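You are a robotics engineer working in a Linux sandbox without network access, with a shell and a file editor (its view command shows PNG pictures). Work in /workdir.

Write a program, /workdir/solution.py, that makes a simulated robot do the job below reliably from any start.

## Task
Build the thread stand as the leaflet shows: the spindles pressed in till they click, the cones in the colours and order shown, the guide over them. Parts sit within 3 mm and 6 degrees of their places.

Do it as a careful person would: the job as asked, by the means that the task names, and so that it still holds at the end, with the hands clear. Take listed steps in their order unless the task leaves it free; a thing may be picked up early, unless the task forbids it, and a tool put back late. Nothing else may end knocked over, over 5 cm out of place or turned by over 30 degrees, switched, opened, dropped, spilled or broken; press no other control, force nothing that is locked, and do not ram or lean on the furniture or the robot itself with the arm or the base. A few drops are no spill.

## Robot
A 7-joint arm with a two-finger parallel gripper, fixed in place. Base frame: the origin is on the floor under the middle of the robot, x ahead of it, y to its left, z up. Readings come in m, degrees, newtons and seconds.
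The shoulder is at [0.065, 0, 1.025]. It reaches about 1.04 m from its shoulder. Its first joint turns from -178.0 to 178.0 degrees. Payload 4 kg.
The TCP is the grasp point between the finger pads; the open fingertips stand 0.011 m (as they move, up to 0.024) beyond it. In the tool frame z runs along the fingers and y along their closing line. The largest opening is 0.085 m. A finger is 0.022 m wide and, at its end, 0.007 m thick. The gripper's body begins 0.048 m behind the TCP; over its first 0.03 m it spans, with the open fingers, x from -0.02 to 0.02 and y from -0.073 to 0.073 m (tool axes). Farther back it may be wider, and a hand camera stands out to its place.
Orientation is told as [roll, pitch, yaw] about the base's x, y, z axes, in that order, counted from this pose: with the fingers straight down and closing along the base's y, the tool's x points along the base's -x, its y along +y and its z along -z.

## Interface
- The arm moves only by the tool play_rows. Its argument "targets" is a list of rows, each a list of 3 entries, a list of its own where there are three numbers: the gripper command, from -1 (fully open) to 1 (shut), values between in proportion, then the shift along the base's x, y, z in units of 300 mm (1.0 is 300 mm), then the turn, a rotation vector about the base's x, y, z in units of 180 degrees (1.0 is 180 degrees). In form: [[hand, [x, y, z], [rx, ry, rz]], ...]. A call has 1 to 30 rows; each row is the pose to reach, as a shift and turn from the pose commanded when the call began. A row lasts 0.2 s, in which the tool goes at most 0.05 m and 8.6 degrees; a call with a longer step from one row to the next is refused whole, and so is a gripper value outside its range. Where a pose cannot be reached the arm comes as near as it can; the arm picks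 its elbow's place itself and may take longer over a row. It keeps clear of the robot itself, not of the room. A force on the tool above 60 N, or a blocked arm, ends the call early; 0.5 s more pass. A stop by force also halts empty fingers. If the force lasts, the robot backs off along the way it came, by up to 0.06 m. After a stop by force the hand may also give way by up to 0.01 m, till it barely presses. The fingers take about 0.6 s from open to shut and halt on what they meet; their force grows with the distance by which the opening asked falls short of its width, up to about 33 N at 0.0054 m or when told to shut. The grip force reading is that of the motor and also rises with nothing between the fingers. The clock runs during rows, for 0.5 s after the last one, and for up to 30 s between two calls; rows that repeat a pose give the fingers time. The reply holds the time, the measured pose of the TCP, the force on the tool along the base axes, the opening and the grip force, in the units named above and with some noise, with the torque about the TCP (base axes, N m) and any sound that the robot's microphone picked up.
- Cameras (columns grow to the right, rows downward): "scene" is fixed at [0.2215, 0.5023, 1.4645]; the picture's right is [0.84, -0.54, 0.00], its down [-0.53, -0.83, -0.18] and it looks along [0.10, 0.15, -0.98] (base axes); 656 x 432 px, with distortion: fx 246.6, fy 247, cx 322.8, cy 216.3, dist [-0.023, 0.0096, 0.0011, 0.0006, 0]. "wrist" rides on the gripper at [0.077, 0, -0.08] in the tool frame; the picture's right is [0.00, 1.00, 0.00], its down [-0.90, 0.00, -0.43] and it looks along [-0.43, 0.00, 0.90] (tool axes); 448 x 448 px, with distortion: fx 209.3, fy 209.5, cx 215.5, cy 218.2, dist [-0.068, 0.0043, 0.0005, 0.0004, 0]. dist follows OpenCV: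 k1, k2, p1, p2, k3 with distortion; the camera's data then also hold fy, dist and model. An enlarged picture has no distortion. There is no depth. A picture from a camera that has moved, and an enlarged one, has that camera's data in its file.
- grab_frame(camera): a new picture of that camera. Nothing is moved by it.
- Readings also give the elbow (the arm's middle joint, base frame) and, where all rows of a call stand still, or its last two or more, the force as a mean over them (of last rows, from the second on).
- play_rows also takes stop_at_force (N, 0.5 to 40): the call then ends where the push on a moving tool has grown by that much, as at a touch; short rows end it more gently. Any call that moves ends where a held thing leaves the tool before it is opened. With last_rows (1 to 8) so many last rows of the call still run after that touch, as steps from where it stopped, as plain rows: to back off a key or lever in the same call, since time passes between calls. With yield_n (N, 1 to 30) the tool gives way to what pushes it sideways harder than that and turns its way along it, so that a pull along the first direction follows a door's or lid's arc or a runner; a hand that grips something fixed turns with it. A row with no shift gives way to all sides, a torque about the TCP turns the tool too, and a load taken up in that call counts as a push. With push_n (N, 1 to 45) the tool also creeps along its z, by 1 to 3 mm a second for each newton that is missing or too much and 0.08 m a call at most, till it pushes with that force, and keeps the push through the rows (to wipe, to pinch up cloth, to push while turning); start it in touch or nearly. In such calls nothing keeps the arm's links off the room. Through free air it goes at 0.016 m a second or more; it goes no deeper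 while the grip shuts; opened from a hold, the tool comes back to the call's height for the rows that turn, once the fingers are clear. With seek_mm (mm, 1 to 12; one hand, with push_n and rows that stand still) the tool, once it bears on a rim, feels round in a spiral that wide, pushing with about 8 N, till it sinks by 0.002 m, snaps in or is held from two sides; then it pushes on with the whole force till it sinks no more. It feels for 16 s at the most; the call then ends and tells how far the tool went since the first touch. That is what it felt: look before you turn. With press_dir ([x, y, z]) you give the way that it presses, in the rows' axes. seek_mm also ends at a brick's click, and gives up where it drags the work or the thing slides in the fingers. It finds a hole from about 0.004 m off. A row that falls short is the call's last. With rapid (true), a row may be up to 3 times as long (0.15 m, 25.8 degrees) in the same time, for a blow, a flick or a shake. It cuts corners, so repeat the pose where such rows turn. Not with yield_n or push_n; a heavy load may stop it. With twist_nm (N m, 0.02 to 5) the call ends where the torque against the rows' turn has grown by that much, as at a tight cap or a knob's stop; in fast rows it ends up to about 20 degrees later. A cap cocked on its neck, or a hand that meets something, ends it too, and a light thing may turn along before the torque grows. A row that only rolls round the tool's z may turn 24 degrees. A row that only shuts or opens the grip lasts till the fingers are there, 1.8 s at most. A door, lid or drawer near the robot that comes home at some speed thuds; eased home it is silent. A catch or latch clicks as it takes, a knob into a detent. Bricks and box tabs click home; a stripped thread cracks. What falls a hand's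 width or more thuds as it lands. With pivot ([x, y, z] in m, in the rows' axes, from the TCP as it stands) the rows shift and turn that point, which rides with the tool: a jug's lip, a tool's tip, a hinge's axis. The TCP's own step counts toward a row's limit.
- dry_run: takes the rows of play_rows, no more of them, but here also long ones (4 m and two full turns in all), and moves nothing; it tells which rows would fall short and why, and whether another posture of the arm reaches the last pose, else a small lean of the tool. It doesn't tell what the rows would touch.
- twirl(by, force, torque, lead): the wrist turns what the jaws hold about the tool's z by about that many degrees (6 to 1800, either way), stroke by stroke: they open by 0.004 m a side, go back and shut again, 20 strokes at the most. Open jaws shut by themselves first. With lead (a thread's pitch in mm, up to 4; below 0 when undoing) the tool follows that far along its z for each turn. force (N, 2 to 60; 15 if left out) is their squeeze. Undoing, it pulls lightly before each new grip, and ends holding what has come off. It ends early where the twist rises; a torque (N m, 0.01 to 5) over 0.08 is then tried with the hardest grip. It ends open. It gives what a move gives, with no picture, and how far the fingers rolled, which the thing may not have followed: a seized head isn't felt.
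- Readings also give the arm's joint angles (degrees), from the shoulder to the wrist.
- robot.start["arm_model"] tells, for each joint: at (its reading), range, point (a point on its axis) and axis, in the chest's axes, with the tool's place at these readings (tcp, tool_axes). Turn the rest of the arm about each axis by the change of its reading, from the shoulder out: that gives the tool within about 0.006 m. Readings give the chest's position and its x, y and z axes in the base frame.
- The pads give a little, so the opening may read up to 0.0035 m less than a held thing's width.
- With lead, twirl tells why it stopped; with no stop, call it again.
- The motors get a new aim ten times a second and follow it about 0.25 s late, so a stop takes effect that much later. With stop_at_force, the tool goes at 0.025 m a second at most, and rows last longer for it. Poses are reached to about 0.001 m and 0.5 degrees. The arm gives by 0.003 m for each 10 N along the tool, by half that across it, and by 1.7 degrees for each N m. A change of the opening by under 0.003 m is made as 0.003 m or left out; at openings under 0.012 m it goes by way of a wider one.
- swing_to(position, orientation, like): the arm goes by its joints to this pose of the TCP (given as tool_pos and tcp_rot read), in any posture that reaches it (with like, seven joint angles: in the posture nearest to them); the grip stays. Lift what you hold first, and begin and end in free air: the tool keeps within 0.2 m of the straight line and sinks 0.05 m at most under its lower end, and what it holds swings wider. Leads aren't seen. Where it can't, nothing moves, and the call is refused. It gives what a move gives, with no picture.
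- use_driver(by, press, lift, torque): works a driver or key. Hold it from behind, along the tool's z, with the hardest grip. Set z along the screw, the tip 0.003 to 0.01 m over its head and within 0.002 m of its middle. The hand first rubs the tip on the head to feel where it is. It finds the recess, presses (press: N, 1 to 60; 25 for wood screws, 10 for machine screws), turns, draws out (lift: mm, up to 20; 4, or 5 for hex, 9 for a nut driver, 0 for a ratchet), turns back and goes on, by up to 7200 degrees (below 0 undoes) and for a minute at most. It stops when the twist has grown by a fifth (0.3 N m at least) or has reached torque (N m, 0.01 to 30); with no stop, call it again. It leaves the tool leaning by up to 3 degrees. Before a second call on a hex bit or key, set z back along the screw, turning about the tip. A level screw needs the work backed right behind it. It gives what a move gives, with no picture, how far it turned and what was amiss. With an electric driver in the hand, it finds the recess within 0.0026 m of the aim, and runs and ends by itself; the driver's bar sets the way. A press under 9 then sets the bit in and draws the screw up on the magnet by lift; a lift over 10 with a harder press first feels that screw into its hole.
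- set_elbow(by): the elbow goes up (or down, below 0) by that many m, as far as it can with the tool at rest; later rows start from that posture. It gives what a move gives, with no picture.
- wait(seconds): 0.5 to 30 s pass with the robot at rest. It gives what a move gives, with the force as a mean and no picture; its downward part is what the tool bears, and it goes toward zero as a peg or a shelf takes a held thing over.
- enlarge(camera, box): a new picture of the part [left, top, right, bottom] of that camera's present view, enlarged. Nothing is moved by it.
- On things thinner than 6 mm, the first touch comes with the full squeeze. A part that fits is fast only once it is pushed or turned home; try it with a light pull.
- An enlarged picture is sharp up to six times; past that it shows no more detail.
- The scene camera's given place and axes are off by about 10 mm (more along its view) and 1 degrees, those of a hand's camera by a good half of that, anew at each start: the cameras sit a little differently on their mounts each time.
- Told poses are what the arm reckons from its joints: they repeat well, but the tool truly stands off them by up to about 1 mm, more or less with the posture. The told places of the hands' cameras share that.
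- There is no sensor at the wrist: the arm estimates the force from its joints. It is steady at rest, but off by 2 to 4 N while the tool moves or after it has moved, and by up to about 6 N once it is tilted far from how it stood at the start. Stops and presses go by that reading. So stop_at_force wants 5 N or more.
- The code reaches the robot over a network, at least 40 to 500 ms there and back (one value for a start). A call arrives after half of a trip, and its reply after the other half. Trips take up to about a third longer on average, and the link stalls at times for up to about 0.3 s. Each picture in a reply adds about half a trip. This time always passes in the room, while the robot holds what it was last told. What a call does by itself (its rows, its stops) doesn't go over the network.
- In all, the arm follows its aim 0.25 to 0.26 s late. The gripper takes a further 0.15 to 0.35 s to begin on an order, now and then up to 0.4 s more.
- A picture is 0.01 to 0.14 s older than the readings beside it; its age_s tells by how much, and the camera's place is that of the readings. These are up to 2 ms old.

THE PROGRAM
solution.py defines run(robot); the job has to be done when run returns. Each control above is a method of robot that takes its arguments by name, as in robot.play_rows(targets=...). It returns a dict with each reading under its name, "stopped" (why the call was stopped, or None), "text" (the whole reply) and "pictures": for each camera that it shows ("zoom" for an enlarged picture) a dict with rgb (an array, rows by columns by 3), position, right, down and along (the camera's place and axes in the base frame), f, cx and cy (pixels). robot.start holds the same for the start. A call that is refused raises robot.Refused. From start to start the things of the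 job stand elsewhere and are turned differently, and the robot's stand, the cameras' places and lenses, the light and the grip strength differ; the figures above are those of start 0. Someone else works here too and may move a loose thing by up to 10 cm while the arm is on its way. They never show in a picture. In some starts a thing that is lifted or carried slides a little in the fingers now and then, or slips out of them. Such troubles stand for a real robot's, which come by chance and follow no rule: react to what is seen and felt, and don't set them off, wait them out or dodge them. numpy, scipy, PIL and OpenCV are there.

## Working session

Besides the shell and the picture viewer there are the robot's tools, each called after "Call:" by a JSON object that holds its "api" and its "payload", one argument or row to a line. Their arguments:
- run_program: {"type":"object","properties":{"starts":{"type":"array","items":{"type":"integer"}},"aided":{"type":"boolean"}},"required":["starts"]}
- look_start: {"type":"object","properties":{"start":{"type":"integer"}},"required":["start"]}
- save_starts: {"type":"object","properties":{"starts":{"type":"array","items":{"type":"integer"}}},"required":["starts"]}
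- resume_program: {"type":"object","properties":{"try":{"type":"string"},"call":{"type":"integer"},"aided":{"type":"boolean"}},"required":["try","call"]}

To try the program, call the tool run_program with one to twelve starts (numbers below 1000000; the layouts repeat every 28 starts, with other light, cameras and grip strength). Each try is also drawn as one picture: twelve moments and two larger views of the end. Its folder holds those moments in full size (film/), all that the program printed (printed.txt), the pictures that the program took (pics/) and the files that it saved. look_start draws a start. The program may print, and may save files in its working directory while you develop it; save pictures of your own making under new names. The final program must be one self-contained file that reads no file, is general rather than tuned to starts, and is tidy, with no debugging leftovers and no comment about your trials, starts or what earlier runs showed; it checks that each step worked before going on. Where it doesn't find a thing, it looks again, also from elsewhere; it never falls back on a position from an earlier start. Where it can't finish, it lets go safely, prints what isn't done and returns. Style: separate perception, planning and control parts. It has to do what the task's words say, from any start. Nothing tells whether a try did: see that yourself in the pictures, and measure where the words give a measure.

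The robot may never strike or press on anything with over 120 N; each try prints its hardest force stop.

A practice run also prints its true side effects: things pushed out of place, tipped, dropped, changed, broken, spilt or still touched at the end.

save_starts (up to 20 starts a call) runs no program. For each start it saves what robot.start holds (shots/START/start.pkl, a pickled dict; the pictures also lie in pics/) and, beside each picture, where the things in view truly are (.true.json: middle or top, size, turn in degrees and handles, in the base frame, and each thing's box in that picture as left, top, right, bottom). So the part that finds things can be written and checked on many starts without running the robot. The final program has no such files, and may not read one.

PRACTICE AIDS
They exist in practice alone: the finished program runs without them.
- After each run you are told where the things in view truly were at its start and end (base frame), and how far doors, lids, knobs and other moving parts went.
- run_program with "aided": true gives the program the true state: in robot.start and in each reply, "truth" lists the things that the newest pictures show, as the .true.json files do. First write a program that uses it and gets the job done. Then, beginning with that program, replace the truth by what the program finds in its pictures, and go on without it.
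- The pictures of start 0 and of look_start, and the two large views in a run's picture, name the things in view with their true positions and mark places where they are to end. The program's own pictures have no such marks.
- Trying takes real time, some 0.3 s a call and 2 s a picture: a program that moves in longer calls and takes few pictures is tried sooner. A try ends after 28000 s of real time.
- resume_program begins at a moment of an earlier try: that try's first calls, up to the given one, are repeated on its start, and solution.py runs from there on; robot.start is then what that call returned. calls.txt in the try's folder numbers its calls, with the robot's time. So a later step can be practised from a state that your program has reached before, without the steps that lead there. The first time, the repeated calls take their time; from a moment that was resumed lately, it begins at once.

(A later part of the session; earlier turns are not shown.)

```bash
cd /workdir && cut -c1-170 runs/016_start0/notes.txt | grep -v "track_base" | sed -n '5,260p'
```

```text
  14 plan steel spindle c0.1 o20 take[317.5 24.6 109.7 -62.4 -150.7 -9.9] leave[-108.3 -17.7 114.9 -62.4 -150.7 -9.9] 
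  17   relocate spindle 0.75 d[-1.4 -0.3 0.5 0.0 -0.0 -0.0]
  20 take width 8.0
  23   locate_in_hand spindle 0.61 d[1.0 0.6 2.7 -0.0 0.3 -0.1]
  23   locate_in_hand spindle 0.63 d[2.1 0.5 0.1 -0.0 0.6 -0.1]
  23 measure_load 2.2 w8.0
  27   locate_in_hand spindle 0.71 d[-0.0 -0.1 0.0 0.1 -0.0 0.0]
  27   locate_in_hand spindle 0.71 d[-0.0 -0.1 -0.0 0.1 -0.0 0.0]
  27 measure_load 0.1 w8.0
  29 lower off [-0.1 0.9 12.8 -0.1 0.1 -0.1] F [ 0.8 -1.1  1.3]  stopped in row 7: th
  30 insert SETBACK the steel spindle didn't find its way in
  30 deliver SETBACK the steel spindle didn't find its way in
  34   locate_in_hand spindle 0.68 d[0.1 0.2 -0.9 -0.1 -0.8 -0.0]
  34   locate_in_hand spindle 0.66 d[-0.3 0.2 -0.0 -0.1 -0.9 -0.0]
  34 measure_load 1.5 w8.0
  38   locate_in_hand spindle 0.72 d[-0.0 -0.2 0.0 0.1 -0.0 0.0]
  38   locate_in_hand spindle 0.71 d[-0.0 -0.2 0.0 0.1 -0.0 0.0]
  38 measure_load 0.2 w8.0
  40 lower off [-0.2 -0.3 12.4 -0.1 -0.1 -0.1] F [ 0.  -0.3  2. ]  stopped in row 7: th
  42 lower off [0.3 0.3 13.6 -0.1 -0.1 -0.1] F [ 0.2 -0.6  2. ]  stopped in row 7: th
  44 lower off [0.1 0.2 13.5 -0.1 -0.1 -0.1] F [-0.1 -0.5  0.8]  stopped in row 7: th
  46 lower off [-0.3 0.9 13.5 -0.1 -0.1 -0.1] F [ 0.2 -0.3  2.7]  stopped in row 7: th
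  48 lower off [-0.3 0.1 13.7 -0.2 -0.1 -0.1] F [ 0.1 -1.8  0.8]  stopped in row 7: th
  50 lower off [-0.6 0.8 13.3 -0.2 -0.1 -0.1] F [ 0.8 -1.1  2.4]  stopped in row 7: th
  52 lower off [-0.5 0.2 13.5 -0.1 -0.1 -0.1] F [-0.4 -0.5  2.6]  stopped in row 7: th
  53 insert SETBACK the steel spindle didn't find its way in
  53 deliver SETBACK the steel spindle didn't find its way in
  57   locate_in_hand spindle 0.66 d[-0.2 0.1 -1.3 -0.1 -1.9 -0.0]
  57   locate_in_hand spindle 0.65 d[-0.7 0.0 -0.0 -0.0 -2.1 -0.0]
  57 measure_load 3.3 w8.0
  61   locate_in_hand spindle 0.71 d[-0.1 -0.1 0.2 0.0 0.0 0.0]
  61   locate_in_hand spindle 0.72 d[-0.0 -0.1 0.0 0.0 0.0 0.0]
  61 measure_load 0.1 w8.0
  63 lower off [0.0 0.6 12.1 -0.1 -0.1 -0.1] F [ 0.7 -2.3  1.1]  stopped in row 7: th
  65 lower off [-0.5 0.1 12.3 -0.0 -0.1 -0.1] F [-0.2 -1.3  1.4]  stopped in row 7: th
  67 lower off [0.0 0.3 12.5 -0.0 -0.1 -0.1] F [ 0.4 -1.7  1.8]  stopped in row 7: th
  69 lower off [0.3 0.3 12.4 -0.0 -0.1 -0.1] F [-1.5 -0.3  1.1]  stopped in row 7: th
  71 lower off [0.6 0.9 0.6 0.1 -0.2 -0.1] F [ 0.8 -0.7  0.6]  stopped in row 8: th
  72   heard snap F [1.5, -2.6, 1.4]
  72 insert off [-0.6 -0.3 -0.6 0.2 -0.2 -0.1] F [ 1.5 -2.6  1.4] CLICK
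  74   is_seated spindle 0.49 d[-0.7 -0.5 -0.2 -0.2 0.3 0.0]
  74 deliver done
  74 plan steel spindle c0.1 o20 take[274.1 24.9 109.8 -62.4 -150.7 -9.9] leave[-34.3 -17.7 114.9 -62.4 -150.7 -9.9] 
  77   relocate spindle 0.67 d[-0.8 0.8 0.4 0.9 0.0 -0.0]
  77   vanished spindle 0.48 d[-0.4 -0.7 0.1 0.2 0.2 0.0]
  80 take width 8.0
  83   locate_in_hand spindle 0.61 d[1.1 0.7 3.6 -0.0 -0.5 -0.1]
  83 measure_load 4.2 w8.0
  87   locate_in_hand spindle 0.72 d[0.8 -0.1 -2.2 0.0 0.3 -0.0]
  87   locate_in_hand spindle 0.71 d[0.1 -0.0 -0.0 0.0 0.1 0.0]
  87 measure_load 0.1 w8.0
  89 lower off [-0.4 0.4 17.4 0.0 -0.2 -0.2] F [ 0.9 -0.5  0.9]  stopped in row 5: th
  90 insert SETBACK the steel spindle didn't find its way in
  90 deliver SETBACK the steel spindle didn't find its way in
  94   locate_in_hand spindle 0.60 d[0.5 0.1 -1.6 -0.1 0.0 -0.0]
  94   locate_in_hand spindle 0.59 d[-0.1 0.2 -0.0 -0.1 -0.1 -0.0]
  94 measure_load 0.2 w8.0
  98   locate_in_hand spindle 0.73 d[0.7 -0.2 -1.8 0.1 0.2 0.0]
  98   locate_in_hand spindle 0.72 d[0.0 -0.0 -0.0 0.0 -0.0 0.0]
  98 measure_load 0.1 w8.0
 100 lower off [-0.2 0.9 6.0 -0.1 -0.0 -0.2] F [ 1.6 -1.1  2.3]  stopped in row 7: th
 101   heard snap F [0.3, -3.2, 2.3]
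 101 insert off [0.5 0.4 4.9 -0.0 -0.0 -0.3] F [ 0.3 -3.2  2.3] CLICK
 103   is_seated spindle 0.53 d[-0.7 -0.5 0.1 -0.8 0.5 0.0]
 103 deliver done
 103 plan steel spindle c0.1 o20 take[231.0 25.2 110.7 -62.3 -150.7 -9.8] leave[38.9 -18.3 114.9 -82.0 -142.0 -13.0] 
 106   relocate spindle 0.74 d[-0.5 1.0 0.4 1.0 0.0 -0.0]
 106   vanished spindle 0.46 d[-0.5 -0.6 0.1 0.2 0.3 0.0]
 109 take width 8.0
 112   locate_in_hand spindle 0.57 d[0.3 0.4 -3.1 0.5 -0.8 -0.1]
 112   locate_in_hand spindle 0.58 d[-0.7 0.7 -0.1 0.4 -1.1 -0.1]
 112 measure_load 2.0 w8.0
 116   locate_in_hand spindle 0.68 d[0.3 0.0 -1.2 -0.1 0.1 -0.0]
 116   locate_in_hand spindle 0.67 d[-0.1 -0.0 -0.0 -0.1 -0.0 0.0]
 116 measure_load 0.2 w8.0
 118 lower off [-0.3 1.6 24.5 0.8 0.2 -0.1] F [0.  0.3 0.4]  stopped in row 3: th
 119 insert SETBACK the steel spindle didn't find its way in
 119 deliver SETBACK the steel spindle didn't find its way in
 123   locate_in_hand spindle 0.57 d[0.5 -0.3 -2.9 -0.7 -1.6 0.0]
 123   locate_in_hand spindle 0.53 d[-0.6 -0.3 -0.0 -0.7 -1.9 0.0]
 123 measure_load 3.5 w8.0
 127   locate_in_hand spindle 0.49 d[0.5 0.2 0.4 0.1 -0.9 -0.0]
 127   locate_in_hand spindle 0.55 d[3.6 0.2 -11.1 0.1 1.2 -0.0]
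 127   locate_in_hand spindle 0.49 d[0.6 0.2 0.0 0.1 -1.0 -0.0]
 127 measure_load 2.6 w8.0
 129 lower off [-0.6 1.9 23.9 1.0 0.1 -0.0] F [ 0.  -0.8  0.2]  stopped in row 3: th
 131 lower off [-0.9 0.5 23.7 1.2 0.2 0.0] F [ 0.9 -0.5  1.8]  stopped in row 3: th
 133 lower off [-1.3 0.5 23.4 1.1 0.1 -0.0] F [ 1.7 -0.7  2. ]  stopped in row 2: th
 135 lower off [-0.9 -0.1 23.5 1.1 0.2 0.0] F [-0.1 -1.6  1.5]  stopped in row 3: th
 137 lower off [-0.7 -0.0 23.1 1.1 0.2 0.0] F [-0.4 -0.4  2.1]  stopped in row 2: th
 139 lower off [-0.6 0.4 23.0 1.1 0.1 -0.0] F [ 0.5 -2.   1.9]  stopped in row 3: th
 141 lower off [-0.6 -0.2 22.9 1.1 0.1 -0.0] F [ 0.4 -1.3  1.1]  stopped in row 2: th
 142 insert SETBACK the steel spindle didn't find its way in
 142 deliver SETBACK the steel spindle didn't find its way in
 146   locate_in_hand spindle 0.75 d[0.8 -0.0 -8.4 0.3 -7.3 0.0]
 146 measure_load 17.2 w8.0
 149   locate_in_hand spindle 0.62 d[0.2 -0.1 -1.3 0.4 0.2 0.0]
 149   locate_in_hand spindle 0.62 d[0.0 -0.1 -0.1 0.2 0.2 0.0]
 149 measure_load 0.5 w8.0
 153   locate_in_hand spindle 0.66 d[0.1 -0.0 -1.0 -0.1 -0.1 -0.0]
 153   locate_in_hand spindle 0.66 d[-0.0 0.0 -0.1 -0.1 -0.2 -0.0]
 153 measure_load 0.4 w8.0
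 155 lower off [-1.6 -0.4 13.2 0.5 -0.3 -0.1] F [ 1.5 -0.7  0.9]  stopped in row 7: th
 157 lower off [-0.5 -0.4 1.7 0.7 -0.3 -0.1] F [-0.3 -0.7  2.6]  stopped in row 8: th
 158   heard snap F [0.6, -2.9, 3.5]
 158 insert off [0.2 -1.7 0.5 0.8 -0.2 0.0] F [ 0.6 -2.9  3.5] CLICK
 160   is_seated spindle 0.73 d[0.6 0.2 -0.1 0.1 -0.2 0.0]
 160 deliver done
 160 plan steel spindle c0.0 o20 take[186.2 23.9 109.4 -100.2 -131.0 -15.7] leave[112.0 -18.7 114.9 -100.4 -130.9 -15.9] 
 163   relocate spindle 0.79 d[-0.3 -0.2 0.4 0.1 -0.1 -0.0]
 166 take width 8.0
 169   locate_in_hand spindle 0.64 d[1.0 0.4 1.1 0.1 -0.6 -0.1]
 169   locate_in_hand spindle 0.64 d[1.4 0.4 0.0 0.1 -0.4 -0.1]
 169 measure_load 2.3 w8.0
 173   locate_in_hand spindle 0.68 d[0.0 0.0 -0.1 -0.0 0.0 -0.0]
 173   locate_in_hand spindle 0.68 d[-0.0 0.0 -0.0 -0.0 -0.0 -0.0]
 173 measure_load 0.0 w8.0
 175 lower off [-0.9 -1.0 13.0 0.4 -0.4 -0.0] F [-0.7 -0.4  1.6]  stopped in row 7: th
 176 insert SETBACK the steel spindle didn't find its way in
 176 deliver SETBACK the steel spindle didn't find its way in
 180   locate_in_hand spindle 0.60 d[0.1 0.0 -0.4 -0.0 -0.1 -0.0]
 180   locate_in_hand spindle 0.61 d[-0.0 0.0 -0.0 -0.0 -0.1 -0.0]
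 180 measure_load 0.2 w8.0
 184   locate_in_hand spindle 0.72 d[0.0 -0.1 -0.1 0.0 -0.0 0.0]
 184   locate_in_hand spindle 0.72 d[0.0 -0.1 -0.0 0.0 -0.0 0.0]
 184 measure_load 0.1 w8.0
 186 lower off [-0.6 -0.7 13.0 0.4 -0.3 -0.3] F [ 1.2 -1.5  0.3]  stopped in row 7: th
 188 lower off [-0.5 -0.6 13.8 0.2 -0.3 -0.2] F [-0.6  0.2  1.5]  stopped in row 7: th
 190 lower off [-1.1 -1.3 13.6 0.4 -0.4 0.2] F [-0.9 -2.1  2.2]  stopped in row 6: th
 192 lower off [-1.0 -1.0 13.6 0.3 -0.3 0.2] F [ 0.9 -1.3  2.3]  stopped in row 7: th
 194 lower off [-1.0 -0.7 13.6 0.4 -0.3 0.2] F [ 0.1 -1.   0.8]  stopped in row 7: th
 196 lower off [-0.5 0.0 13.6 0.4 -0.3 0.2] F [ 0.2 -1.1  2.7]  stopped in row 7: th
 198 lower off [-1.2 -0.1 1.9 0.4 -0.3 0.2] F [ 0.4 -0.9  2.1]  stopped in row 8: th
 199   heard snap F [0.7, -0.4, 0.8]
 199 insert off [-0.4 -1.9 0.6 0.4 -0.3 0.2] F [ 0.7 -0.4  0.8] CLICK
 201   is_seated spindle 0.74 d[0.5 0.4 -0.2 0.2 -0.0 0.0]
 201 deliver done
 201 plan black cone holder c0.5 o20 take[305.2 -72.1 31.8 -56.4 -136.4 -17.1] leave[115.4 -19.6 49.5 -56.5 -136.4 -17.1] 
 204   relocate cone holder 0.91 d[-0.6 0.0 0.2 0.1 -0.1 -0.0]
 207 take width 33.2
 210   locate_in_hand cone holder 0.82 d[1.3 0.5 -0.5 -0.2 -0.4 -0.1]
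 210   locate_in_hand cone holder 0.82 d[1.3 0.5 -0.2 -0.2 -0.4 -0.1]
 210 measure_load 1.6 w33.2
 214   locate_in_hand cone holder 0.88 d[-1.1 0.1 -0.3 -0.0 -0.0 -0.0]
 214   locate_in_hand cone holder 0.89 d[-1.1 0.1 -0.1 -0.0 -0.1 -0.0]
 214 measure_load 1.1 w32.4
 214   locate_mouth spindle 0.84 d[1.0 0.3 0.1 -0.0 0.0 0.0]
 216 lower off [-0.0 -0.9 96.1 0.4 -0.3 0.0] F [ 1.  -1.3  2.6]  stopped in row 7: th
 217 insert SETBACK the black cone holder didn't find its way in
 217 deliver SETBACK the black cone holder didn't find its way in
 221   locate_in_hand cone holder 0.85 d[0.1 0.0 -0.3 -0.0 0.1 -0.0]
 221   locate_in_hand cone holder 0.85 d[0.0 -0.0 -0.1 0.0 0.1 -0.0]
 221 measure_load 0.1 w32.4
 225   locate_in_hand cone holder 0.86 d[-0.6 0.0 -0.2 -0.2 -0.1 -0.0]
 225   locate_in_hand cone holder 0.86 d[-0.7 0.0 -0.1 -0.2 -0.1 -0.0]
 225 measure_load 0.7 w32.4
 225   locate_mouth spindle 0.85 d[0.4 -0.3 1.3 0.1 -0.0 0.0]
 227 lower off [-0.2 -0.8 94.0 0.4 -0.0 -0.1] F [ 0.8 -2.2  1. ]  stopped in row 7: th
 229 lower off [-0.8 0.1 95.6 0.4 -0.0 -0.1] F [-0.1 -2.6  1.5]  stopped in row 7: th
 231 lower off [0.2 0.6 96.1 0.4 -0.0 -0.1] F [-0.1 -1.5  2.1]  stopped in row 7: th
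 233 lower off [-0.5 0.3 96.2 0.4 -0.0 -0.1] F [-0.1 -2.4  1.8]  stopped in row 7: th
 235 lower off [-0.0 -0.1 95.7 0.4 -0.1 -0.1] F [ 1.8 -1.7  0.6]  stopped in row 7: th
 237 lower off [0.3 -0.4 -0.8 0.5 -0.1 -0.1] F [0.1 0.  1.5]  stopped in row 12: t
 237 insert off [-0.6 -2.0 -0.8 0.5 -0.1 -0.1] F [0.1 0.  1.5] 
 239   is_seated cone holder 0.84 d[-0.2 -0.6 -0.3 -0.1 0.0 -0.0]
 239 deliver done
 240 repose [ 46.  30. -48.  64.  22.  94. -16.]
 240 plan black cone holder c1.0 o20 take[209.0 -72.2 31.6 -148.6 -61.7 -45.3] leave[-111.1 -21.5 49.5 -108.0 -107.9 -32.9] 
 243   relocate cone holder 0.95 d[-0.4 -0.1 1.1 -0.0 -0.1 -0.0]
 246 take width 33.2
 249   locate_in_hand cone holder 0.85 d[1.1 0.4 -0.4 -0.1 -0.5 -0.1]
 249   locate_in_hand cone holder 0.85 d[1.1 0.4 -0.2 -0.1 -0.4 -0.1]
 249 measure_load 1.5 w33.2
 253   locate_in_hand cone holder 0.91 d[-0.0 0.0 -0.3 -0.0 -0.1 -0.0]
 253   locate_in_hand cone holder 0.91 d[-0.0 0.0 -0.1 -0.0 -0.1 -0.0]
 253 measure_load 0.2 w33.2
 253   locate_mouth spindle 0.88 d[-0.3 -0.1 1.2 -0.1 -0.0 -0.0]
 255 lower off [-0.9 -0.8 93.8 0.1 -0.5 0.1] F [-0.9 -1.3  2.2]  stopped in row 7: th
 256 insert SETBACK the black cone holder didn't find its way in
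 256 deliver SETBACK the black cone holder didn't find its way in
 260   locate_in_hand cone holder 0.85 d[0.0 -0.0 -0.1 0.0 0.1 0.0]
 260   locate_in_hand cone holder 0.84 d[0.0 -0.0 -0.1 0.1 0.1 0.0]
 260 measure_load 0.1 w33.2
 264   locate_in_hand cone holder 0.92 d[-0.0 0.0 -0.0 0.0 -0.1 -0.0]
 264   locate_in_hand cone holder 0.92 d[-0.0 0.0 -0.0 0.0 -0.1 -0.0]
 264 measure_load 0.1 w33.2
 264   locate_mouth spindle 0.90 d[-0.5 -0.2 -0.7 -0.0 0.0 -0.0]
 266 lower off [-0.7 0.0 96.1 0.0 -0.5 -0.1] F [ 0.8 -0.9  2.3]  stopped in row 7: th
 268 lower off [-0.3 -0.3 97.5 0.0 -0.5 -0.1] F [ 0.3 -1.5  2.6]  stopped in row 7: th
 270 lower off [-0.2 0.1 97.3 0.0 -0.5 -0.1] F [-0.7 -0.7  1. ]  stopped in row 7: th
 272 lower off [-0.3 0.3 97.2 0.0 -0.5 -0.1] F [-0.7 -1.4  2.7]  stopped in row 7: th
 274 lower off [0.4 -0.9 94.8 -0.0 -0.6 -0.1] F [-1.2 -1.6  0.9]  stopped in row 7: th
 276 lower off [-0.3 0.6 0.5 0.2 -0.6 -0.0] F [-0.9 -1.   3.1]  stopped in row 12: t
 276 insert off [-1.2 -1.0 0.5 0.2 -0.6 -0.0] F [-0.9 -1.   3.1] 
 278   is_seated cone holder 0.82 d[-0.6 -0.0 0.5 0.1 -0.0 -0.0]
 278 deliver done
 278 plan black cone holder c1.2 o20 take[367.9 -200.0 25.8 -56.4 -124.6 -10.8] leave[-37.1 -21.5 49.5 -108.0 -107.9 -32.8] 
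 281   relocate cone holder 0.90 d[-0.7 0.7 0.8 -0.2 0.1 0.1]
 284 take width 33.2
 287   locate_in_hand cone holder 0.84 d[1.5 0.5 -0.3 -0.1 -0.4 -0.1]
 287   locate_in_hand cone holder 0.84 d[1.5 0.5 -0.1 -0.1 -0.4 -0.1]
 287 measure_load 1.8 w33.2
 291   locate_in_hand cone holder 0.93 d[0.0 0.0 -0.3 -0.0 0.0 -0.0]
 291   locate_in_hand cone holder 0.93 d[0.0 0.0 -0.1 -0.0 0.0 -0.0]
 291 measure_load 0.1 w33.2
 291   locate_mouth spindle 0.90 d[-0.2 0.0 1.3 -0.1 0.0 -0.0]
 293 lower off [-0.1 -0.6 93.2 0.2 -0.3 0.1] F [ 0.8 -1.9 -0.1]  stopped in row 7: th
 294 insert SETBACK the black cone holder didn't find its way in
 294 deliver SETBACK the black cone holder didn't find its way in
 298   locate_in_hand cone holder 0.86 d[0.0 -0.0 -0.1 0.0 0.0 0.0]
 298   locate_in_hand cone holder 0.86 d[0.0 -0.0 -0.0 0.0 0.0 0.0]
 298 measure_load 0.1 w33.2
 302   locate_in_hand cone holder 0.93 d[-0.0 0.0 -0.1 0.0 -0.0 -0.0]
 302   locate_in_hand cone holder 0.93 d[-0.0 0.0 -0.0 0.0 -0.0 -0.0]
 302 measure_load 0.1 w33.2
 302   locate_mouth spindle 0.89 d[-0.2 0.0 0.3 -0.0 -0.0 -0.0]
 304 lower off [0.1 0.0 94.1 0.2 -0.3 -0.2] F [ 0.4 -3.2  1.2]  stopped in row 7: th
 306 lower off [-0.7 -0.1 94.5 0.2 -0.3 -0.2] F [ 0.3 -0.2  1.3]  stopped in row 7: th
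 308 lower off [-0.3 0.4 95.5 0.2 -0.4 -0.2] F [ 0.  -0.6  1.6]  stopped in row 7: th
 310 lower off [-0.1 0.4 95.3 0.4 -0.5 -0.2] F [-0.3 -1.5  1.8]  stopped in row 7: th
 312 lower off [0.3 -0.5 93.6 0.2 -0.5 -0.1] F [ 0.4 -1.9  2.4]  stopped in row 7: th
 314 lower off [-0.1 0.6 -1.6 0.4 -0.5 -0.2] F [ 1.2 -1.5  2.3]  stopped in row 12: t
 314 insert off [-1.0 -1.0 -1.6 0.4 -0.5 -0.2] F [ 1.2 -1.5  2.3] 
 316   is_seated cone holder 0.86 d[-0.6 0.2 -1.2 0.1 -0.1 0.0]
 316 deliver done
 316 plan black cone holder c1.4 o20 take[165.3 -161.9 30.9 -158.8 -42.5 -48.5] leave[35.3 -21.3 49.5 -123.0 -94.4 -37.5] 
 319   relocate cone holder 0.92 d[-0.5 -0.0 0.8 -0.1 0.1 0.0]
 322 take width 32.0
 325   locate_in_hand cone holder 0.81 d[1.3 0.5 -0.4 -0.2 -0.4 -0.1]
 325   locate_in_hand cone holder 0.84 d[1.2 0.4 -0.1 -0.1 -0.5 -0.1]
 325 measure_load 1.6 w32.0
 329   locate_in_hand cone holder 0.93 d[0.1 0.1 -0.3 -0.1 0.2 -0.0]
 329   locate_in_hand cone holder 0.93 d[0.1 0.1 -0.2 -0.1 0.2 -0.0]
 329 measure_load 0.3 w32.0
 329   locate_mouth spindle 0.89 d[0.0 0.4 0.5 -0.1 0.0 -0.0]
 331 lower off [-0.7 -0.8 94.5 0.1 -0.3 -0.0] F [-0.9 -2.5 -0.6]  stopped in row 7: th
 332 insert SETBACK the black cone holder didn't find its way in
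 332 deliver SETBACK the black cone holder didn't find its way in
 336   locate_in_hand cone holder 0.54 d[-0.5 0.2 -3.5 -0.3 -4.6 -0.0]
 336   locate_in_hand cone holder 0.74 d[5.3 -0.1 -2.6 0.3 5.6 -0.0]
 336 measure_load 6.9 w32.0
 338 lower off [0.1 -0.0 0.2 -0.3 -0.5 0.1] F [ 0.2 -0.7  1.8]  stopped in row 8: th
 340   relocate cone holder 0.96 d[1.4 1.4 -0.1 0.3 0.2 0.0]
 340 deliver done
 341 repose [ 49.  28. -41.  64.  18.  93. -13.]
```

```bash
cd /workdir && wc -l src/*.py && ls runs | tail -12 && cat src/a_geometry.py src/b_kit.py
```

```text
   237 src/a_geometry.py
   225 src/b_kit.py
   280 src/c_vision.py
   269 src/d_search.py
   416 src/e_planning.py
   240 src/f_control.py
   351 src/g_job.py
  2018 total
013_start5
013_start7
013_start8
013_start9
014_start5
014_start7
015_start1
015_start3
016_start0
016_start1
016_start14
016_start6
"""Builds the thread stand of the leaflet: spindles, cone holders, cones, mast and guide.

The file has five parts: geometry and the shapes of the kit, perception, planning, control, and the job.
Lengths are in metres and poses are 4 x 4 matrices in the robot's base frame unless a name says otherwise.
"""
import copy
import itertools
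from collections import Counter
from dataclasses import dataclass, field
from functools import cached_property, lru_cache

import cv2
import numpy as np
from scipy.spatial.transform import Rotation

# ======================================================================================================
# Geometry
# ======================================================================================================

MM = 0.001
DEG = np.pi / 180
EX, EY, UP = np.eye(3)


def unit(v):
    return v / np.maximum(np.linalg.norm(v, axis=-1, keepdims=True), 1e-12)


def turn(rotvec):
    rotvec = np.array(rotvec, float)
    return Rotation.from_rotvec(rotvec.reshape(-1, 3)).as_matrix().reshape(rotvec.shape + (3,))


def turn_between(a, b):
    """Rotation vector, in base axes, that takes the orientation of pose a to that of pose b."""
    return Rotation.from_matrix(b[..., :3, :3] @ np.swapaxes(a[..., :3, :3], -1, -2)).as_rotvec()


def angle_between(a, b):
    return np.arccos(np.clip(np.sum(unit(a) * unit(b), axis=-1), -1, 1))


def pose(place=(0, 0, 0), axes=np.eye(3)):
    place, axes = np.asarray(place, float), np.asarray(axes, float)
    out = np.zeros(np.broadcast_shapes(place.shape[:-1], axes.shape[:-2]) + (4, 4))
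    out[..., :3, :3], out[..., :3, 3], out[..., 3, 3] = axes, place, 1
    return out


def inverse(frame):
    back = np.swapaxes(frame[..., :3, :3], -1, -2)
    return pose(-(back @ frame[..., :3, 3:])[..., 0], back)


def apply(frame, points):
    """Points of a frame (or of a stack of frames) in the outer axes."""
    points = np.asarray(points, float)
    if points.ndim == 1:
        return frame[..., :3, :3] @ points + frame[..., :3, 3]
    return points @ np.swapaxes(frame[..., :3, :3], -1, -2) + frame[..., None, :3, 3]


def shifted(frame, by):
    return pose(frame[..., :3, 3] + by, frame[..., :3, :3])


def raised(frame, by):
    """The frame moved along its own z."""
    return shifted(frame, by * frame[..., :3, 2])


def nudge(step):
    """Pose of a small step: three shifts, then a rotation vector."""
    return pose(step[..., :3], turn(step[..., 3:]))


def step_of(frame):
    return np.r_[frame[:3, 3], Rotation.from_matrix(frame[:3, :3]).as_rotvec()]


def axes_from(z, x_hint):
    """Right-handed axes with the given z, and x as near to the hint as can be."""
    z = unit(np.asarray(z, float))
    y = unit(np.cross(z, x_hint))
    return np.stack([np.cross(y, z), y, np.broadcast_to(z, y.shape)], axis=-1)


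def heading(angle):
    return np.stack([np.cos(angle), np.sin(angle), np.zeros_like(angle)], axis=-1)


def turn_about_z(angle):
    return pose(axes=turn(np.multiply.outer(angle, UP)))


class Box:
    """Convex piece given by its limits along x, y and z of a frame, in millimetres."""

    def __init__(self, xs, ys, zs, frame=np.eye(4)):
        low, high = np.array([xs, ys, zs], float).T * MM
        self.half = (high - low) / 2
        self.centre, self.axes = apply(frame, (low + high) / 2), frame[:3, :3]
        self.corners = apply(frame, list(itertools.product(*zip(low, high))))
        normals = np.vstack([self.axes.T, -self.axes.T])
        self.planes = np.c_[normals, -np.tile(self.half, 2) - normals @ self.centre]

    def lines(self, _eye):
        return [(self.corners[i], self.corners[i | bit]) for i in range(8) for bit in (1, 2, 4) if not i & bit]

    def distance(self, points):
        return outside(np.abs((points - self.centre) @ self.axes) - self.half)

    def balls(self):
        radius = self.half.min()
        rows = [np.linspace(-h + radius, h - radius, int(np.ceil(h / radius - 0.3))) for h in self.half]
        centres = np.array(list(itertools.product(*rows))) @ self.axes.T + self.centre
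        return np.vstack([np.c_[centres, np.full(len(centres), radius)], np.c_[self.corners, np.zeros(8)]])


class Frustum:
    """Convex piece of revolution about z, from (height, radius) to (height, radius), in millimetres."""

    def __init__(self, foot, head):
        (self.z0, self.r0), (self.z1, self.r1) = np.array([foot, head], float) * MM
        self.slope = (self.r1 - self.r0) / (self.z1 - self.z0)
        around = heading(np.arange(20) * np.pi / 10)
        self.corners = np.vstack([around * self.r0 + UP * self.z0, around * self.r1 + UP * self.z1])
        sides = np.c_[around - UP * self.slope, np.full(20, self.slope * self.z0 - self.r0)]
        self.planes = np.vstack([sides / np.hypot(1, self.slope), [0, 0, 1, -self.z1], [0, 0, -1, self.z0]])

    def radius_at(self, z):
        return self.r0 + self.slope * (z - self.z0)

    def lines(self, eye):
        """The two straight lines of the outline as seen from the eye."""
        ratio = self.radius_at(eye[2]) / max(np.hypot(eye[0], eye[1]), 1e-9)
        if abs(ratio) >= 1:
            return []
        sides = heading(np.arctan2(eye[1], eye[0]) + np.arccos(ratio) * np.array([1, -1]))
        return [(side * self.r0 + UP * self.z0, side * self.r1 + UP * self.z1) for side in sides]

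    def distance(self, points):
        z = points[..., 2]
        side = np.hypot(points[..., 0], points[..., 1]) - self.radius_at(np.clip(z, self.z0, self.z1))
        return outside(np.stack([side / np.hypot(1, self.slope), np.maximum(self.z0 - z, z - self.z1)], axis=-1))

    def balls(self):
        low, high = self.z0 + self.r0, self.z1 - self.r1
        z = np.linspace(low, high, int((high - low) / self.r1) + 2) if high > low else np.r_[self.z0 + self.z1] / 2
        core = z[:, None] * UP
        rims = self.corners[::2] if self.r0 > 5 * MM else self.corners[::5]
        return np.vstack([np.c_[core, -self.distance(core)], np.c_[rims, np.zeros(len(rims))]])


def outside(excess):
    """Signed distance from the amounts by which points exceed limits that are square to each other."""
    return np.linalg.norm(np.maximum(excess, 0), axis=-1) + np.minimum(excess.max(-1), 0)


class Shape:
    """A union of convex pieces, with the edges by which it is recognised.

    outlined: pieces whose straight edges count; rings: circles about z (x, y, z, radius, in mm);
    loops: closed chains of straight edges (mm).
    """
    SAMPLES = 36

    def __init__(self, pieces, outlined=(), rings=(), loops=()):
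        self.pieces, self.outlined = pieces, outlined
        self.rings = np.array(rings, float).reshape(-1, 1, 4) * MM
        loops = [np.array(loop, float) * MM for loop in loops]
        self.segments = [pair for loop in loops for pair in zip(loop, np.roll(loop, -1, axis=0))]
        self.corners = np.vstack([piece.corners for piece in pieces])
        self.low, self.high = self.corners.min(0), self.corners.max(0)
        self.middle = (self.low + self.high) / 2
        self.radius = np.linalg.norm(self.corners - self.middle, axis=1).max()

    @cached_property
    def balls(self):
        """Balls (x, y, z, radius) that stand in for the shape when it is tested against others."""
        return np.vstack([piece.balls() for piece in self.pieces])

    def distance(self, points):
        return np.min([piece.distance(points) for piece in self.pieces], axis=0)

    def hides(self, eye, points, margin):
        """Which points lie behind the shape, grown by the margin, as seen from the eye (shape's frame)."""
        rays = (points - eye).T
        hidden = np.zeros(len(points), bool)
        for piece in self.pieces:
            gap = piece.planes[:, :3] @ eye + piece.planes[:, 3] - margin
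            rate = piece.planes[:, :3] @ rays
            with np.errstate(divide="ignore", invalid="ignore"):
                at = -gap[:, None] / rate
            enter, leave = np.where(rate < 0, at, 0).max(0), np.where(rate >= 0, at, 1).min(0)
            hidden |= (0 < enter) & (enter < np.minimum(leave, 1))
        return hidden

    def edges(self, eye):
        """Points and directions along each edge (edges by samples by 3), as seen from the eye (shape's frame)."""
        ends = np.reshape(self.segments + [line for piece in self.outlined for line in piece.lines(eye)], (-1, 2, 3))
        start, span = ends[:, :1], ends[:, 1:] - ends[:, :1]
        around = heading(np.arange(self.SAMPLES) * 2 * np.pi / self.SAMPLES)
        straight = start + span * np.linspace(0.07, 0.93, self.SAMPLES)[:, None]
        round_ = self.rings[..., :3] + self.rings[..., 3:] * around
        ways = [np.broadcast_to(unit(span), straight.shape), np.broadcast_to(np.cross(UP, around), round_.shape)]
        return np.concatenate([straight, round_]), np.concatenate(ways)


def clearance(balls, frames, bodies, enough=30 * MM):
    """For each frame, the least distance of its balls from the bodies (capped at `enough`)."""
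    points = apply(frames, balls[:, :3])
    least = np.full(points.shape[:-1], enough)
    radii = np.broadcast_to(balls[:, 3], least.shape)
    flat = points.reshape(-1, 3)
    low, high, reach = flat.min(0), flat.max(0), enough + balls[:, 3].max()
    for shape, frame in bodies:
        corners = apply(frame, shape.corners)
        if (corners.min(0) > high + reach).any() or (corners.max(0) < low - reach).any():
            continue
        near = ((points > corners.min(0) - (enough + radii)[..., None])
                & (points < corners.max(0) + (enough + radii)[..., None])).all(-1)
        if near.any():
            least[near] = np.minimum(least[near], shape.distance(apply(inverse(frame), points[near])) - radii[near])
    return least.min(-1)


def lathe(profile):
    return [Frustum(a, b) for a, b in zip(profile, profile[1:]) if b[0] > a[0]]


def rectangle(xs, ys, z):
    return [(xs[0], ys[0], z), (xs[1], ys[0], z), (xs[1], ys[1], z), (xs[0], ys[1], z)]


def square(half, z, y=0):
    return rectangle((-half, half), (y - half, y + half), z)
from a_geometry import *  # LINK

# ------------------------------------------------------------------------------------------------------
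# The kit, its board and the hand (figures in millimetres)
# ------------------------------------------------------------------------------------------------------

# The base's frame: origin under its middle, x along the row of holes, y toward the socket.
HOLES = [(x, -15) for x in (-111, -37, 37, 111)]
SOCKET_Y = 38.4
BASE_TOP = 18
BASE_PLATE = Box((-155, 155), (-55, 55), (0, BASE_TOP))
BASE = Shape([BASE_PLATE, Box((-11.3, 11.3), (SOCKET_Y - 11.3, SOCKET_Y + 11.3), (BASE_TOP, 46))],
             rings=[(x, y, BASE_TOP, 4.5) for x, y in HOLES],
             loops=[rectangle((-155, 155), (-55, 55), BASE_TOP), square(11.3, 45, SOCKET_Y), square(7.3, 46, SOCKET_Y)])

# The job board and what is fixed on it, in the frame of the base that it carries.
BOARD = Box((-340, 340), (-218, 62), (-10, 0))
RACK = Box((173, 327), (15, 39), (0, 22))
RACK_HOLES = [(185.2 + 43 * k, 27, 0) for k in range(4)]
RESTS = ([Box((x - 6, x + 6), (-108, -76), (0, 8)) for x in (-80, 80)] + [Box((-5, 5), (-147, -137), (0, 6))]
         + [Box((x - 7, x + 7), (-204, -187), (0, 26)) for x in (-75, 75)])
FITTINGS = Shape([RACK, *RESTS])
JOB_BOARD = Shape([BOARD, RACK, *RESTS])
TABLE = Box((-390, 390), (-235, 282), (-40, -10))
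TABLE_AND_BEYOND = Shape([Box((-520, 520), (-330, 420), (-60, -10))])
HEADROOM = Shape([Box((-450, 450), (-240, 330), (-10, 290))])

# The leaflet's frame: origin in the middle of its lower edge, y toward its back.
LEAFLET_FACE = pose(axes=turn(EX * 60 * DEG))
LEAFLET = Shape([Box((-210, 210), (0, 299), (-5, 0), LEAFLET_FACE), Box((-210, 210), (0, 193), (-6, 0)),
                 Box((-150, 150), (95, 170), (0, 160))],
                loops=[apply(LEAFLET_FACE, rectangle((-210, 210), (0, 299), 0))])
PICTURED_CONES = [(22, 63, 0), (39, 58, 0), (56, 53, 0), (74, 47, 0)]   # on its face, in the finished stand's picture

SPINDLE = Shape(lathe([(0, 3), (1, 4), (109, 4), (110, 3)]), outlined=lathe([(1, 4), (109, 4)]),
                rings=[(0, 0, 110, 3), (0, 0, 109, 4), (0, 0, 1, 4), (0, 0, 0, 3)])
HOLDER = Shape(lathe([(0, 29.9), (4, 29.9), (4, 16.4), (25, 16.4), (40, 12)]),
               outlined=lathe([(4, 16.4), (25, 16.4), (40, 12)]),
               rings=[(0, 0, 0, 29.9), (0, 0, 4, 29.9), (0, 0, 40, 12), (0, 0, 40, 4.35), (0, 0, 0, 4.35)])
CONE = Shape(lathe([(0, 20), (6, 20), (6, 24), (10.5, 27.8), (98, 17.3), (102, 13.6), (102, 12.3), (110, 11.6)]),
             outlined=lathe([(10.5, 27.8), (98, 17.3)]),
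             rings=[(0, 0, 110, 11.6), (0, 0, 110, 8.65), (0, 0, 10.5, 27.8), (0, 0, 0, 20), (0, 0, 0, 17)])
MAST = Shape([Box((-6, 6), (-6, 6), (1, 239)), Box((-5, 5), (-5, 5), (0, 240))],
             outlined=[Box((-6, 6), (-6, 6), (1, 239))], loops=[square(5, 0), square(5, 240)])
GUIDE_PIECES = [Box((-10.3, 10.3), (-10.3, 10.3), (0, 28)), Box((-6, 6), (-46, -10), (20, 28)),
                Box((-125, 125), (-61.3, -45.3), (20, 28))]
GUIDE = Shape(GUIDE_PIECES, outlined=GUIDE_PIECES, rings=[(x, -53.3, 28.4, r) for x, _ in HOLES for r in (5.6, 2.8)])


def fingertip(width):
    """How far the fingertips stand beyond the TCP at this opening (both in mm)."""
    return np.sqrt(57.5 ** 2 - (width / 2 - 5.7) ** 2) - 33


@lru_cache(maxsize=None)
def hand_shape(width):
    """The gripper, its camera and the wrist in the tool's frame, at an opening in whole millimetres."""
    def link(start, end, half_width, thickness):
        start, end = np.r_[0, start], np.r_[0, end]
        frame = pose(start * MM, axes_from(end - start, EX))
        ends = (-thickness / 2, np.linalg.norm(end - start) + thickness / 2)
        return Box((-half_width, half_width), (-thickness / 2, thickness / 2), ends, frame)

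    tip = fingertip(width)
    knuckle = np.array([width / 2 + 7.5, tip - 44.5])
    swing = 33.3 * DEG - np.arcsin((knuckle[0] - 13.2) / 57.5)
    crank = np.array([30.6, -83.5]) + 31.7 * np.array([np.cos(swing), np.sin(swing)])
    heel = knuckle + (18, -6.5)
    pieces = [Box((-19, 19), (-28, 28), (-62, -48)), Box((-20, 20), (-40, 40), (-80, -60)),
              Box((62, 93), (-15, 15), (-108, -74)),
              Box((20, 75), (-46, 46), (-172, -138)), *lathe([(-310, 47), (-135, 47), (-135, 39), (-78, 39)])]
    for side in ((1, 1), (-1, 1)):
        pieces += [Box((-11, 11), sorted([side[0] * width / 2, side[0] * (width / 2 + 7.5)]), (tip - 37.5, tip)),
                   link((knuckle + (1, 25)) * side, (knuckle + (2, 2)) * side, 12, 12),
                   link((knuckle + (5, 11)) * side, heel * side, 13.5, 13),
                   link(heel * side, crank * side, 13.5, 13),
                   link(np.multiply((13.2, -77.5), side), knuckle * side, 19.5, 13),
                   link(np.multiply((30.6, -83.5), side), crank * side, 12, 16)]
    return Shape(pieces)


@dataclass(eq=False)
class Kind:
    """What all parts of one sort have in common. Their z points up when they are in place."""
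    name: str
    shape: Shape
    turns: int              # how many turns about z look alike (0: all of them)
    reversible: bool        # whether either end may be the lower one
    rests: tuple            # tilts about x (degrees) at which it may be found
    parks: tuple            # those at which it can be put down on a flat top
    holds: tuple            # height and width (mm) at which the fingers may take it, each with a demerit
    bites: tuple            # how far the fingertips may pass its axis when they come from the side, mm
    tilt: float             # best angle between the fingers' way and its axis, degrees
    detail: float           # finest pixel that helps to measure it, mm
    fine: bool = True       # whether it takes enlarged pictures to handle it
    clicks: bool = False    # whether it has to be pressed till it clicks


SPINDLES = Kind("spindle", SPINDLE, turns=0, reversible=True, rests=(0, 90), parks=(90,),
                holds=((98, 8, 0),), bites=(20, 2.6), tilt=18, detail=0.12, clicks=True)
HOLDERS = Kind("cone holder", HOLDER, turns=0, reversible=False, rests=(0, 14, 116, 180), parks=(0, 116),
               holds=((22, 33, 0),), bites=(20, 10), tilt=28, detail=0.25)
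CONES = Kind("cone", CONE, turns=0, reversible=False, rests=(0, 97), parks=(0, 97),
             holds=((80, 41, 0), (62, 45, 0.7), (42, 50, 1.5), (22, 54, 2.5)), bites=(20, 9), tilt=20, detail=0.6,
             fine=False)
MASTS = Kind("mast", MAST, turns=4, reversible=True, rests=(90,), parks=(90,),
             holds=((140, 12, 0), (152, 12, 0.1), (164, 12, 0.4), (125, 12, 0.4)), bites=(10.5, 4.3), tilt=58, detail=0.2)
GUIDES = Kind("guide", GUIDE, turns=1, reversible=False, rests=(0, 21.4, 180), parks=(21.4, 180),
              holds=((18, 21, 0),), bites=(20, 9), tilt=20, detail=0.3)

CONE_COLOURS = ("red", "yellow", "green", "blue", "white")
KIT = [(MASTS, "white"), (GUIDES, "teal"), *[(HOLDERS, "black")] * 4, *((CONES, colour) for colour in CONE_COLOURS),
       *[(SPINDLES, "steel")] * 4]


@dataclass(eq=False)
class Part:
    kind: Kind
    colour: str
    pose: np.ndarray

    @property
    def middle(self):
        return apply(self.pose, self.kind.shape.middle)


@dataclass(eq=False)
class Seat:
    """A place for a part, relative to the base or to the part that carries it.

    entry: the part's travel from meeting its counterpart, at the seat's mouth, to sitting home.
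    """
    kind: Kind
    colour: str
    offset: np.ndarray
    entry: float
    carrier: "Seat" = None
    part: Part = None
    pressed: bool = False   # whether a part that clicks has been pressed home

    @property
    def name(self):
        return f"{self.colour} {self.kind.name}"

    @property
    def done(self):
        return self.part is not None and (self.pressed or not self.kind.clicks)

    def takes(self, part):
        return (self.kind, self.colour) == (part.kind, part.colour)


def stand_seats(cone_colours):
    """All seats in the order of the leaflet's steps; the colours are those of the cones from left to right."""
    spindles = [Seat(SPINDLES, "steel", pose(np.array([x, y, 5]) * MM), 13 * MM) for x, y in HOLES]
    holders = [Seat(HOLDERS, "black", pose(UP * 13 * MM), 97 * MM, spindle) for spindle in spindles]
    cones = [Seat(CONES, colour, pose(UP * 17 * MM), 93 * MM, spindle) for spindle, colour in zip(spindles, cone_colours)]
    mast = Seat(MASTS, "white", pose(np.array([0, SOCKET_Y, BASE_TOP]) * MM), 28 * MM)
    return spindles + holders + cones + [mast, Seat(GUIDES, "teal", pose(UP * 220 * MM), 20 * MM, mast)]


@dataclass
class World:
    """What is known of the things on the table. The table's frame is where the base was at first."""
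    table: np.ndarray
    base: np.ndarray
    leaflet: np.ndarray = None
    parts: list = field(default_factory=list)
    seats: list = field(default_factory=list)

    def fixtures(self):
        return [(TABLE_AND_BEYOND, self.table), (JOB_BOARD, self.base), (BASE, self.base)]

    def things(self, *without):
        """The leaflet and the parts, as (shape, pose)."""
        leaflet = [] if self.leaflet is None else [(LEAFLET, self.leaflet)]
        return leaflet + [(part.kind.shape, part.pose) for part in self.parts if part not in without]

    def bodies(self, *without):
        return self.fixtures() + self.things(*without)

    def unknown(self):
        """The room that is left for things that haven't been surveyed yet, as (shape, pose)."""
        return [] if self.seats else [(HEADROOM, shifted(self.table, -UP * 160 * MM * (self.leaflet is not None)))]

    def loose(self):
        return [part for part in self.parts if all(seat.part is not part for seat in self.seats)]

    def next_seats(self):
        """The empty seats of the leaflet's first step that isn't done."""
        empty = [seat for seat in self.seats if seat.part is None]
        return [seat for seat in empty if seat.kind is empty[0].kind]

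    def move_base(self, frame):
        for seat in self.seats:
            if seat.part is not None:
                seat.part.pose = frame @ inverse(self.base) @ seat.part.pose
        self.base = frame

    def wants(self, part):
        """Whether the stand has an empty seat for such a part."""
        return any(seat.part is None and seat.takes(part) for seat in self.seats)

    def place_of(self, seat):
        """A part's pose in a seat; on a carrier that leans, upright under the carrier's top."""
        if seat.carrier is None:
            return self.base @ seat.offset
        mouth = raised(seat.carrier.part.pose @ seat.offset, seat.entry)
        return pose(mouth[:3, 3] - UP * seat.entry, axes_from(UP, mouth[:3, 0]))

    def mouth_of(self, seat):
        return self.place_of(seat)[:3, 3] + UP * seat.entry

    def missing(self):
        """The parts of the kit whose place is unknown, as (kind, colour)."""
        return list((Counter(KIT) - Counter((part.kind, part.colour) for part in self.parts)).elements())

    def floor(self, points):
        """The height of the table, the board or the base under points."""
        heights = np.zeros(points.shape[:-1])
        for box, frame in ((TABLE, self.table), (BOARD, self.base), (BASE_PLATE, self.base)):
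            local = apply(inverse(frame), points) - box.centre
            over = (np.abs(local) < box.half)[..., :2].all(-1) | (box is TABLE)
            heights[over] = frame[2, 3] + box.centre[2] + box.half[2]
        return heights
```

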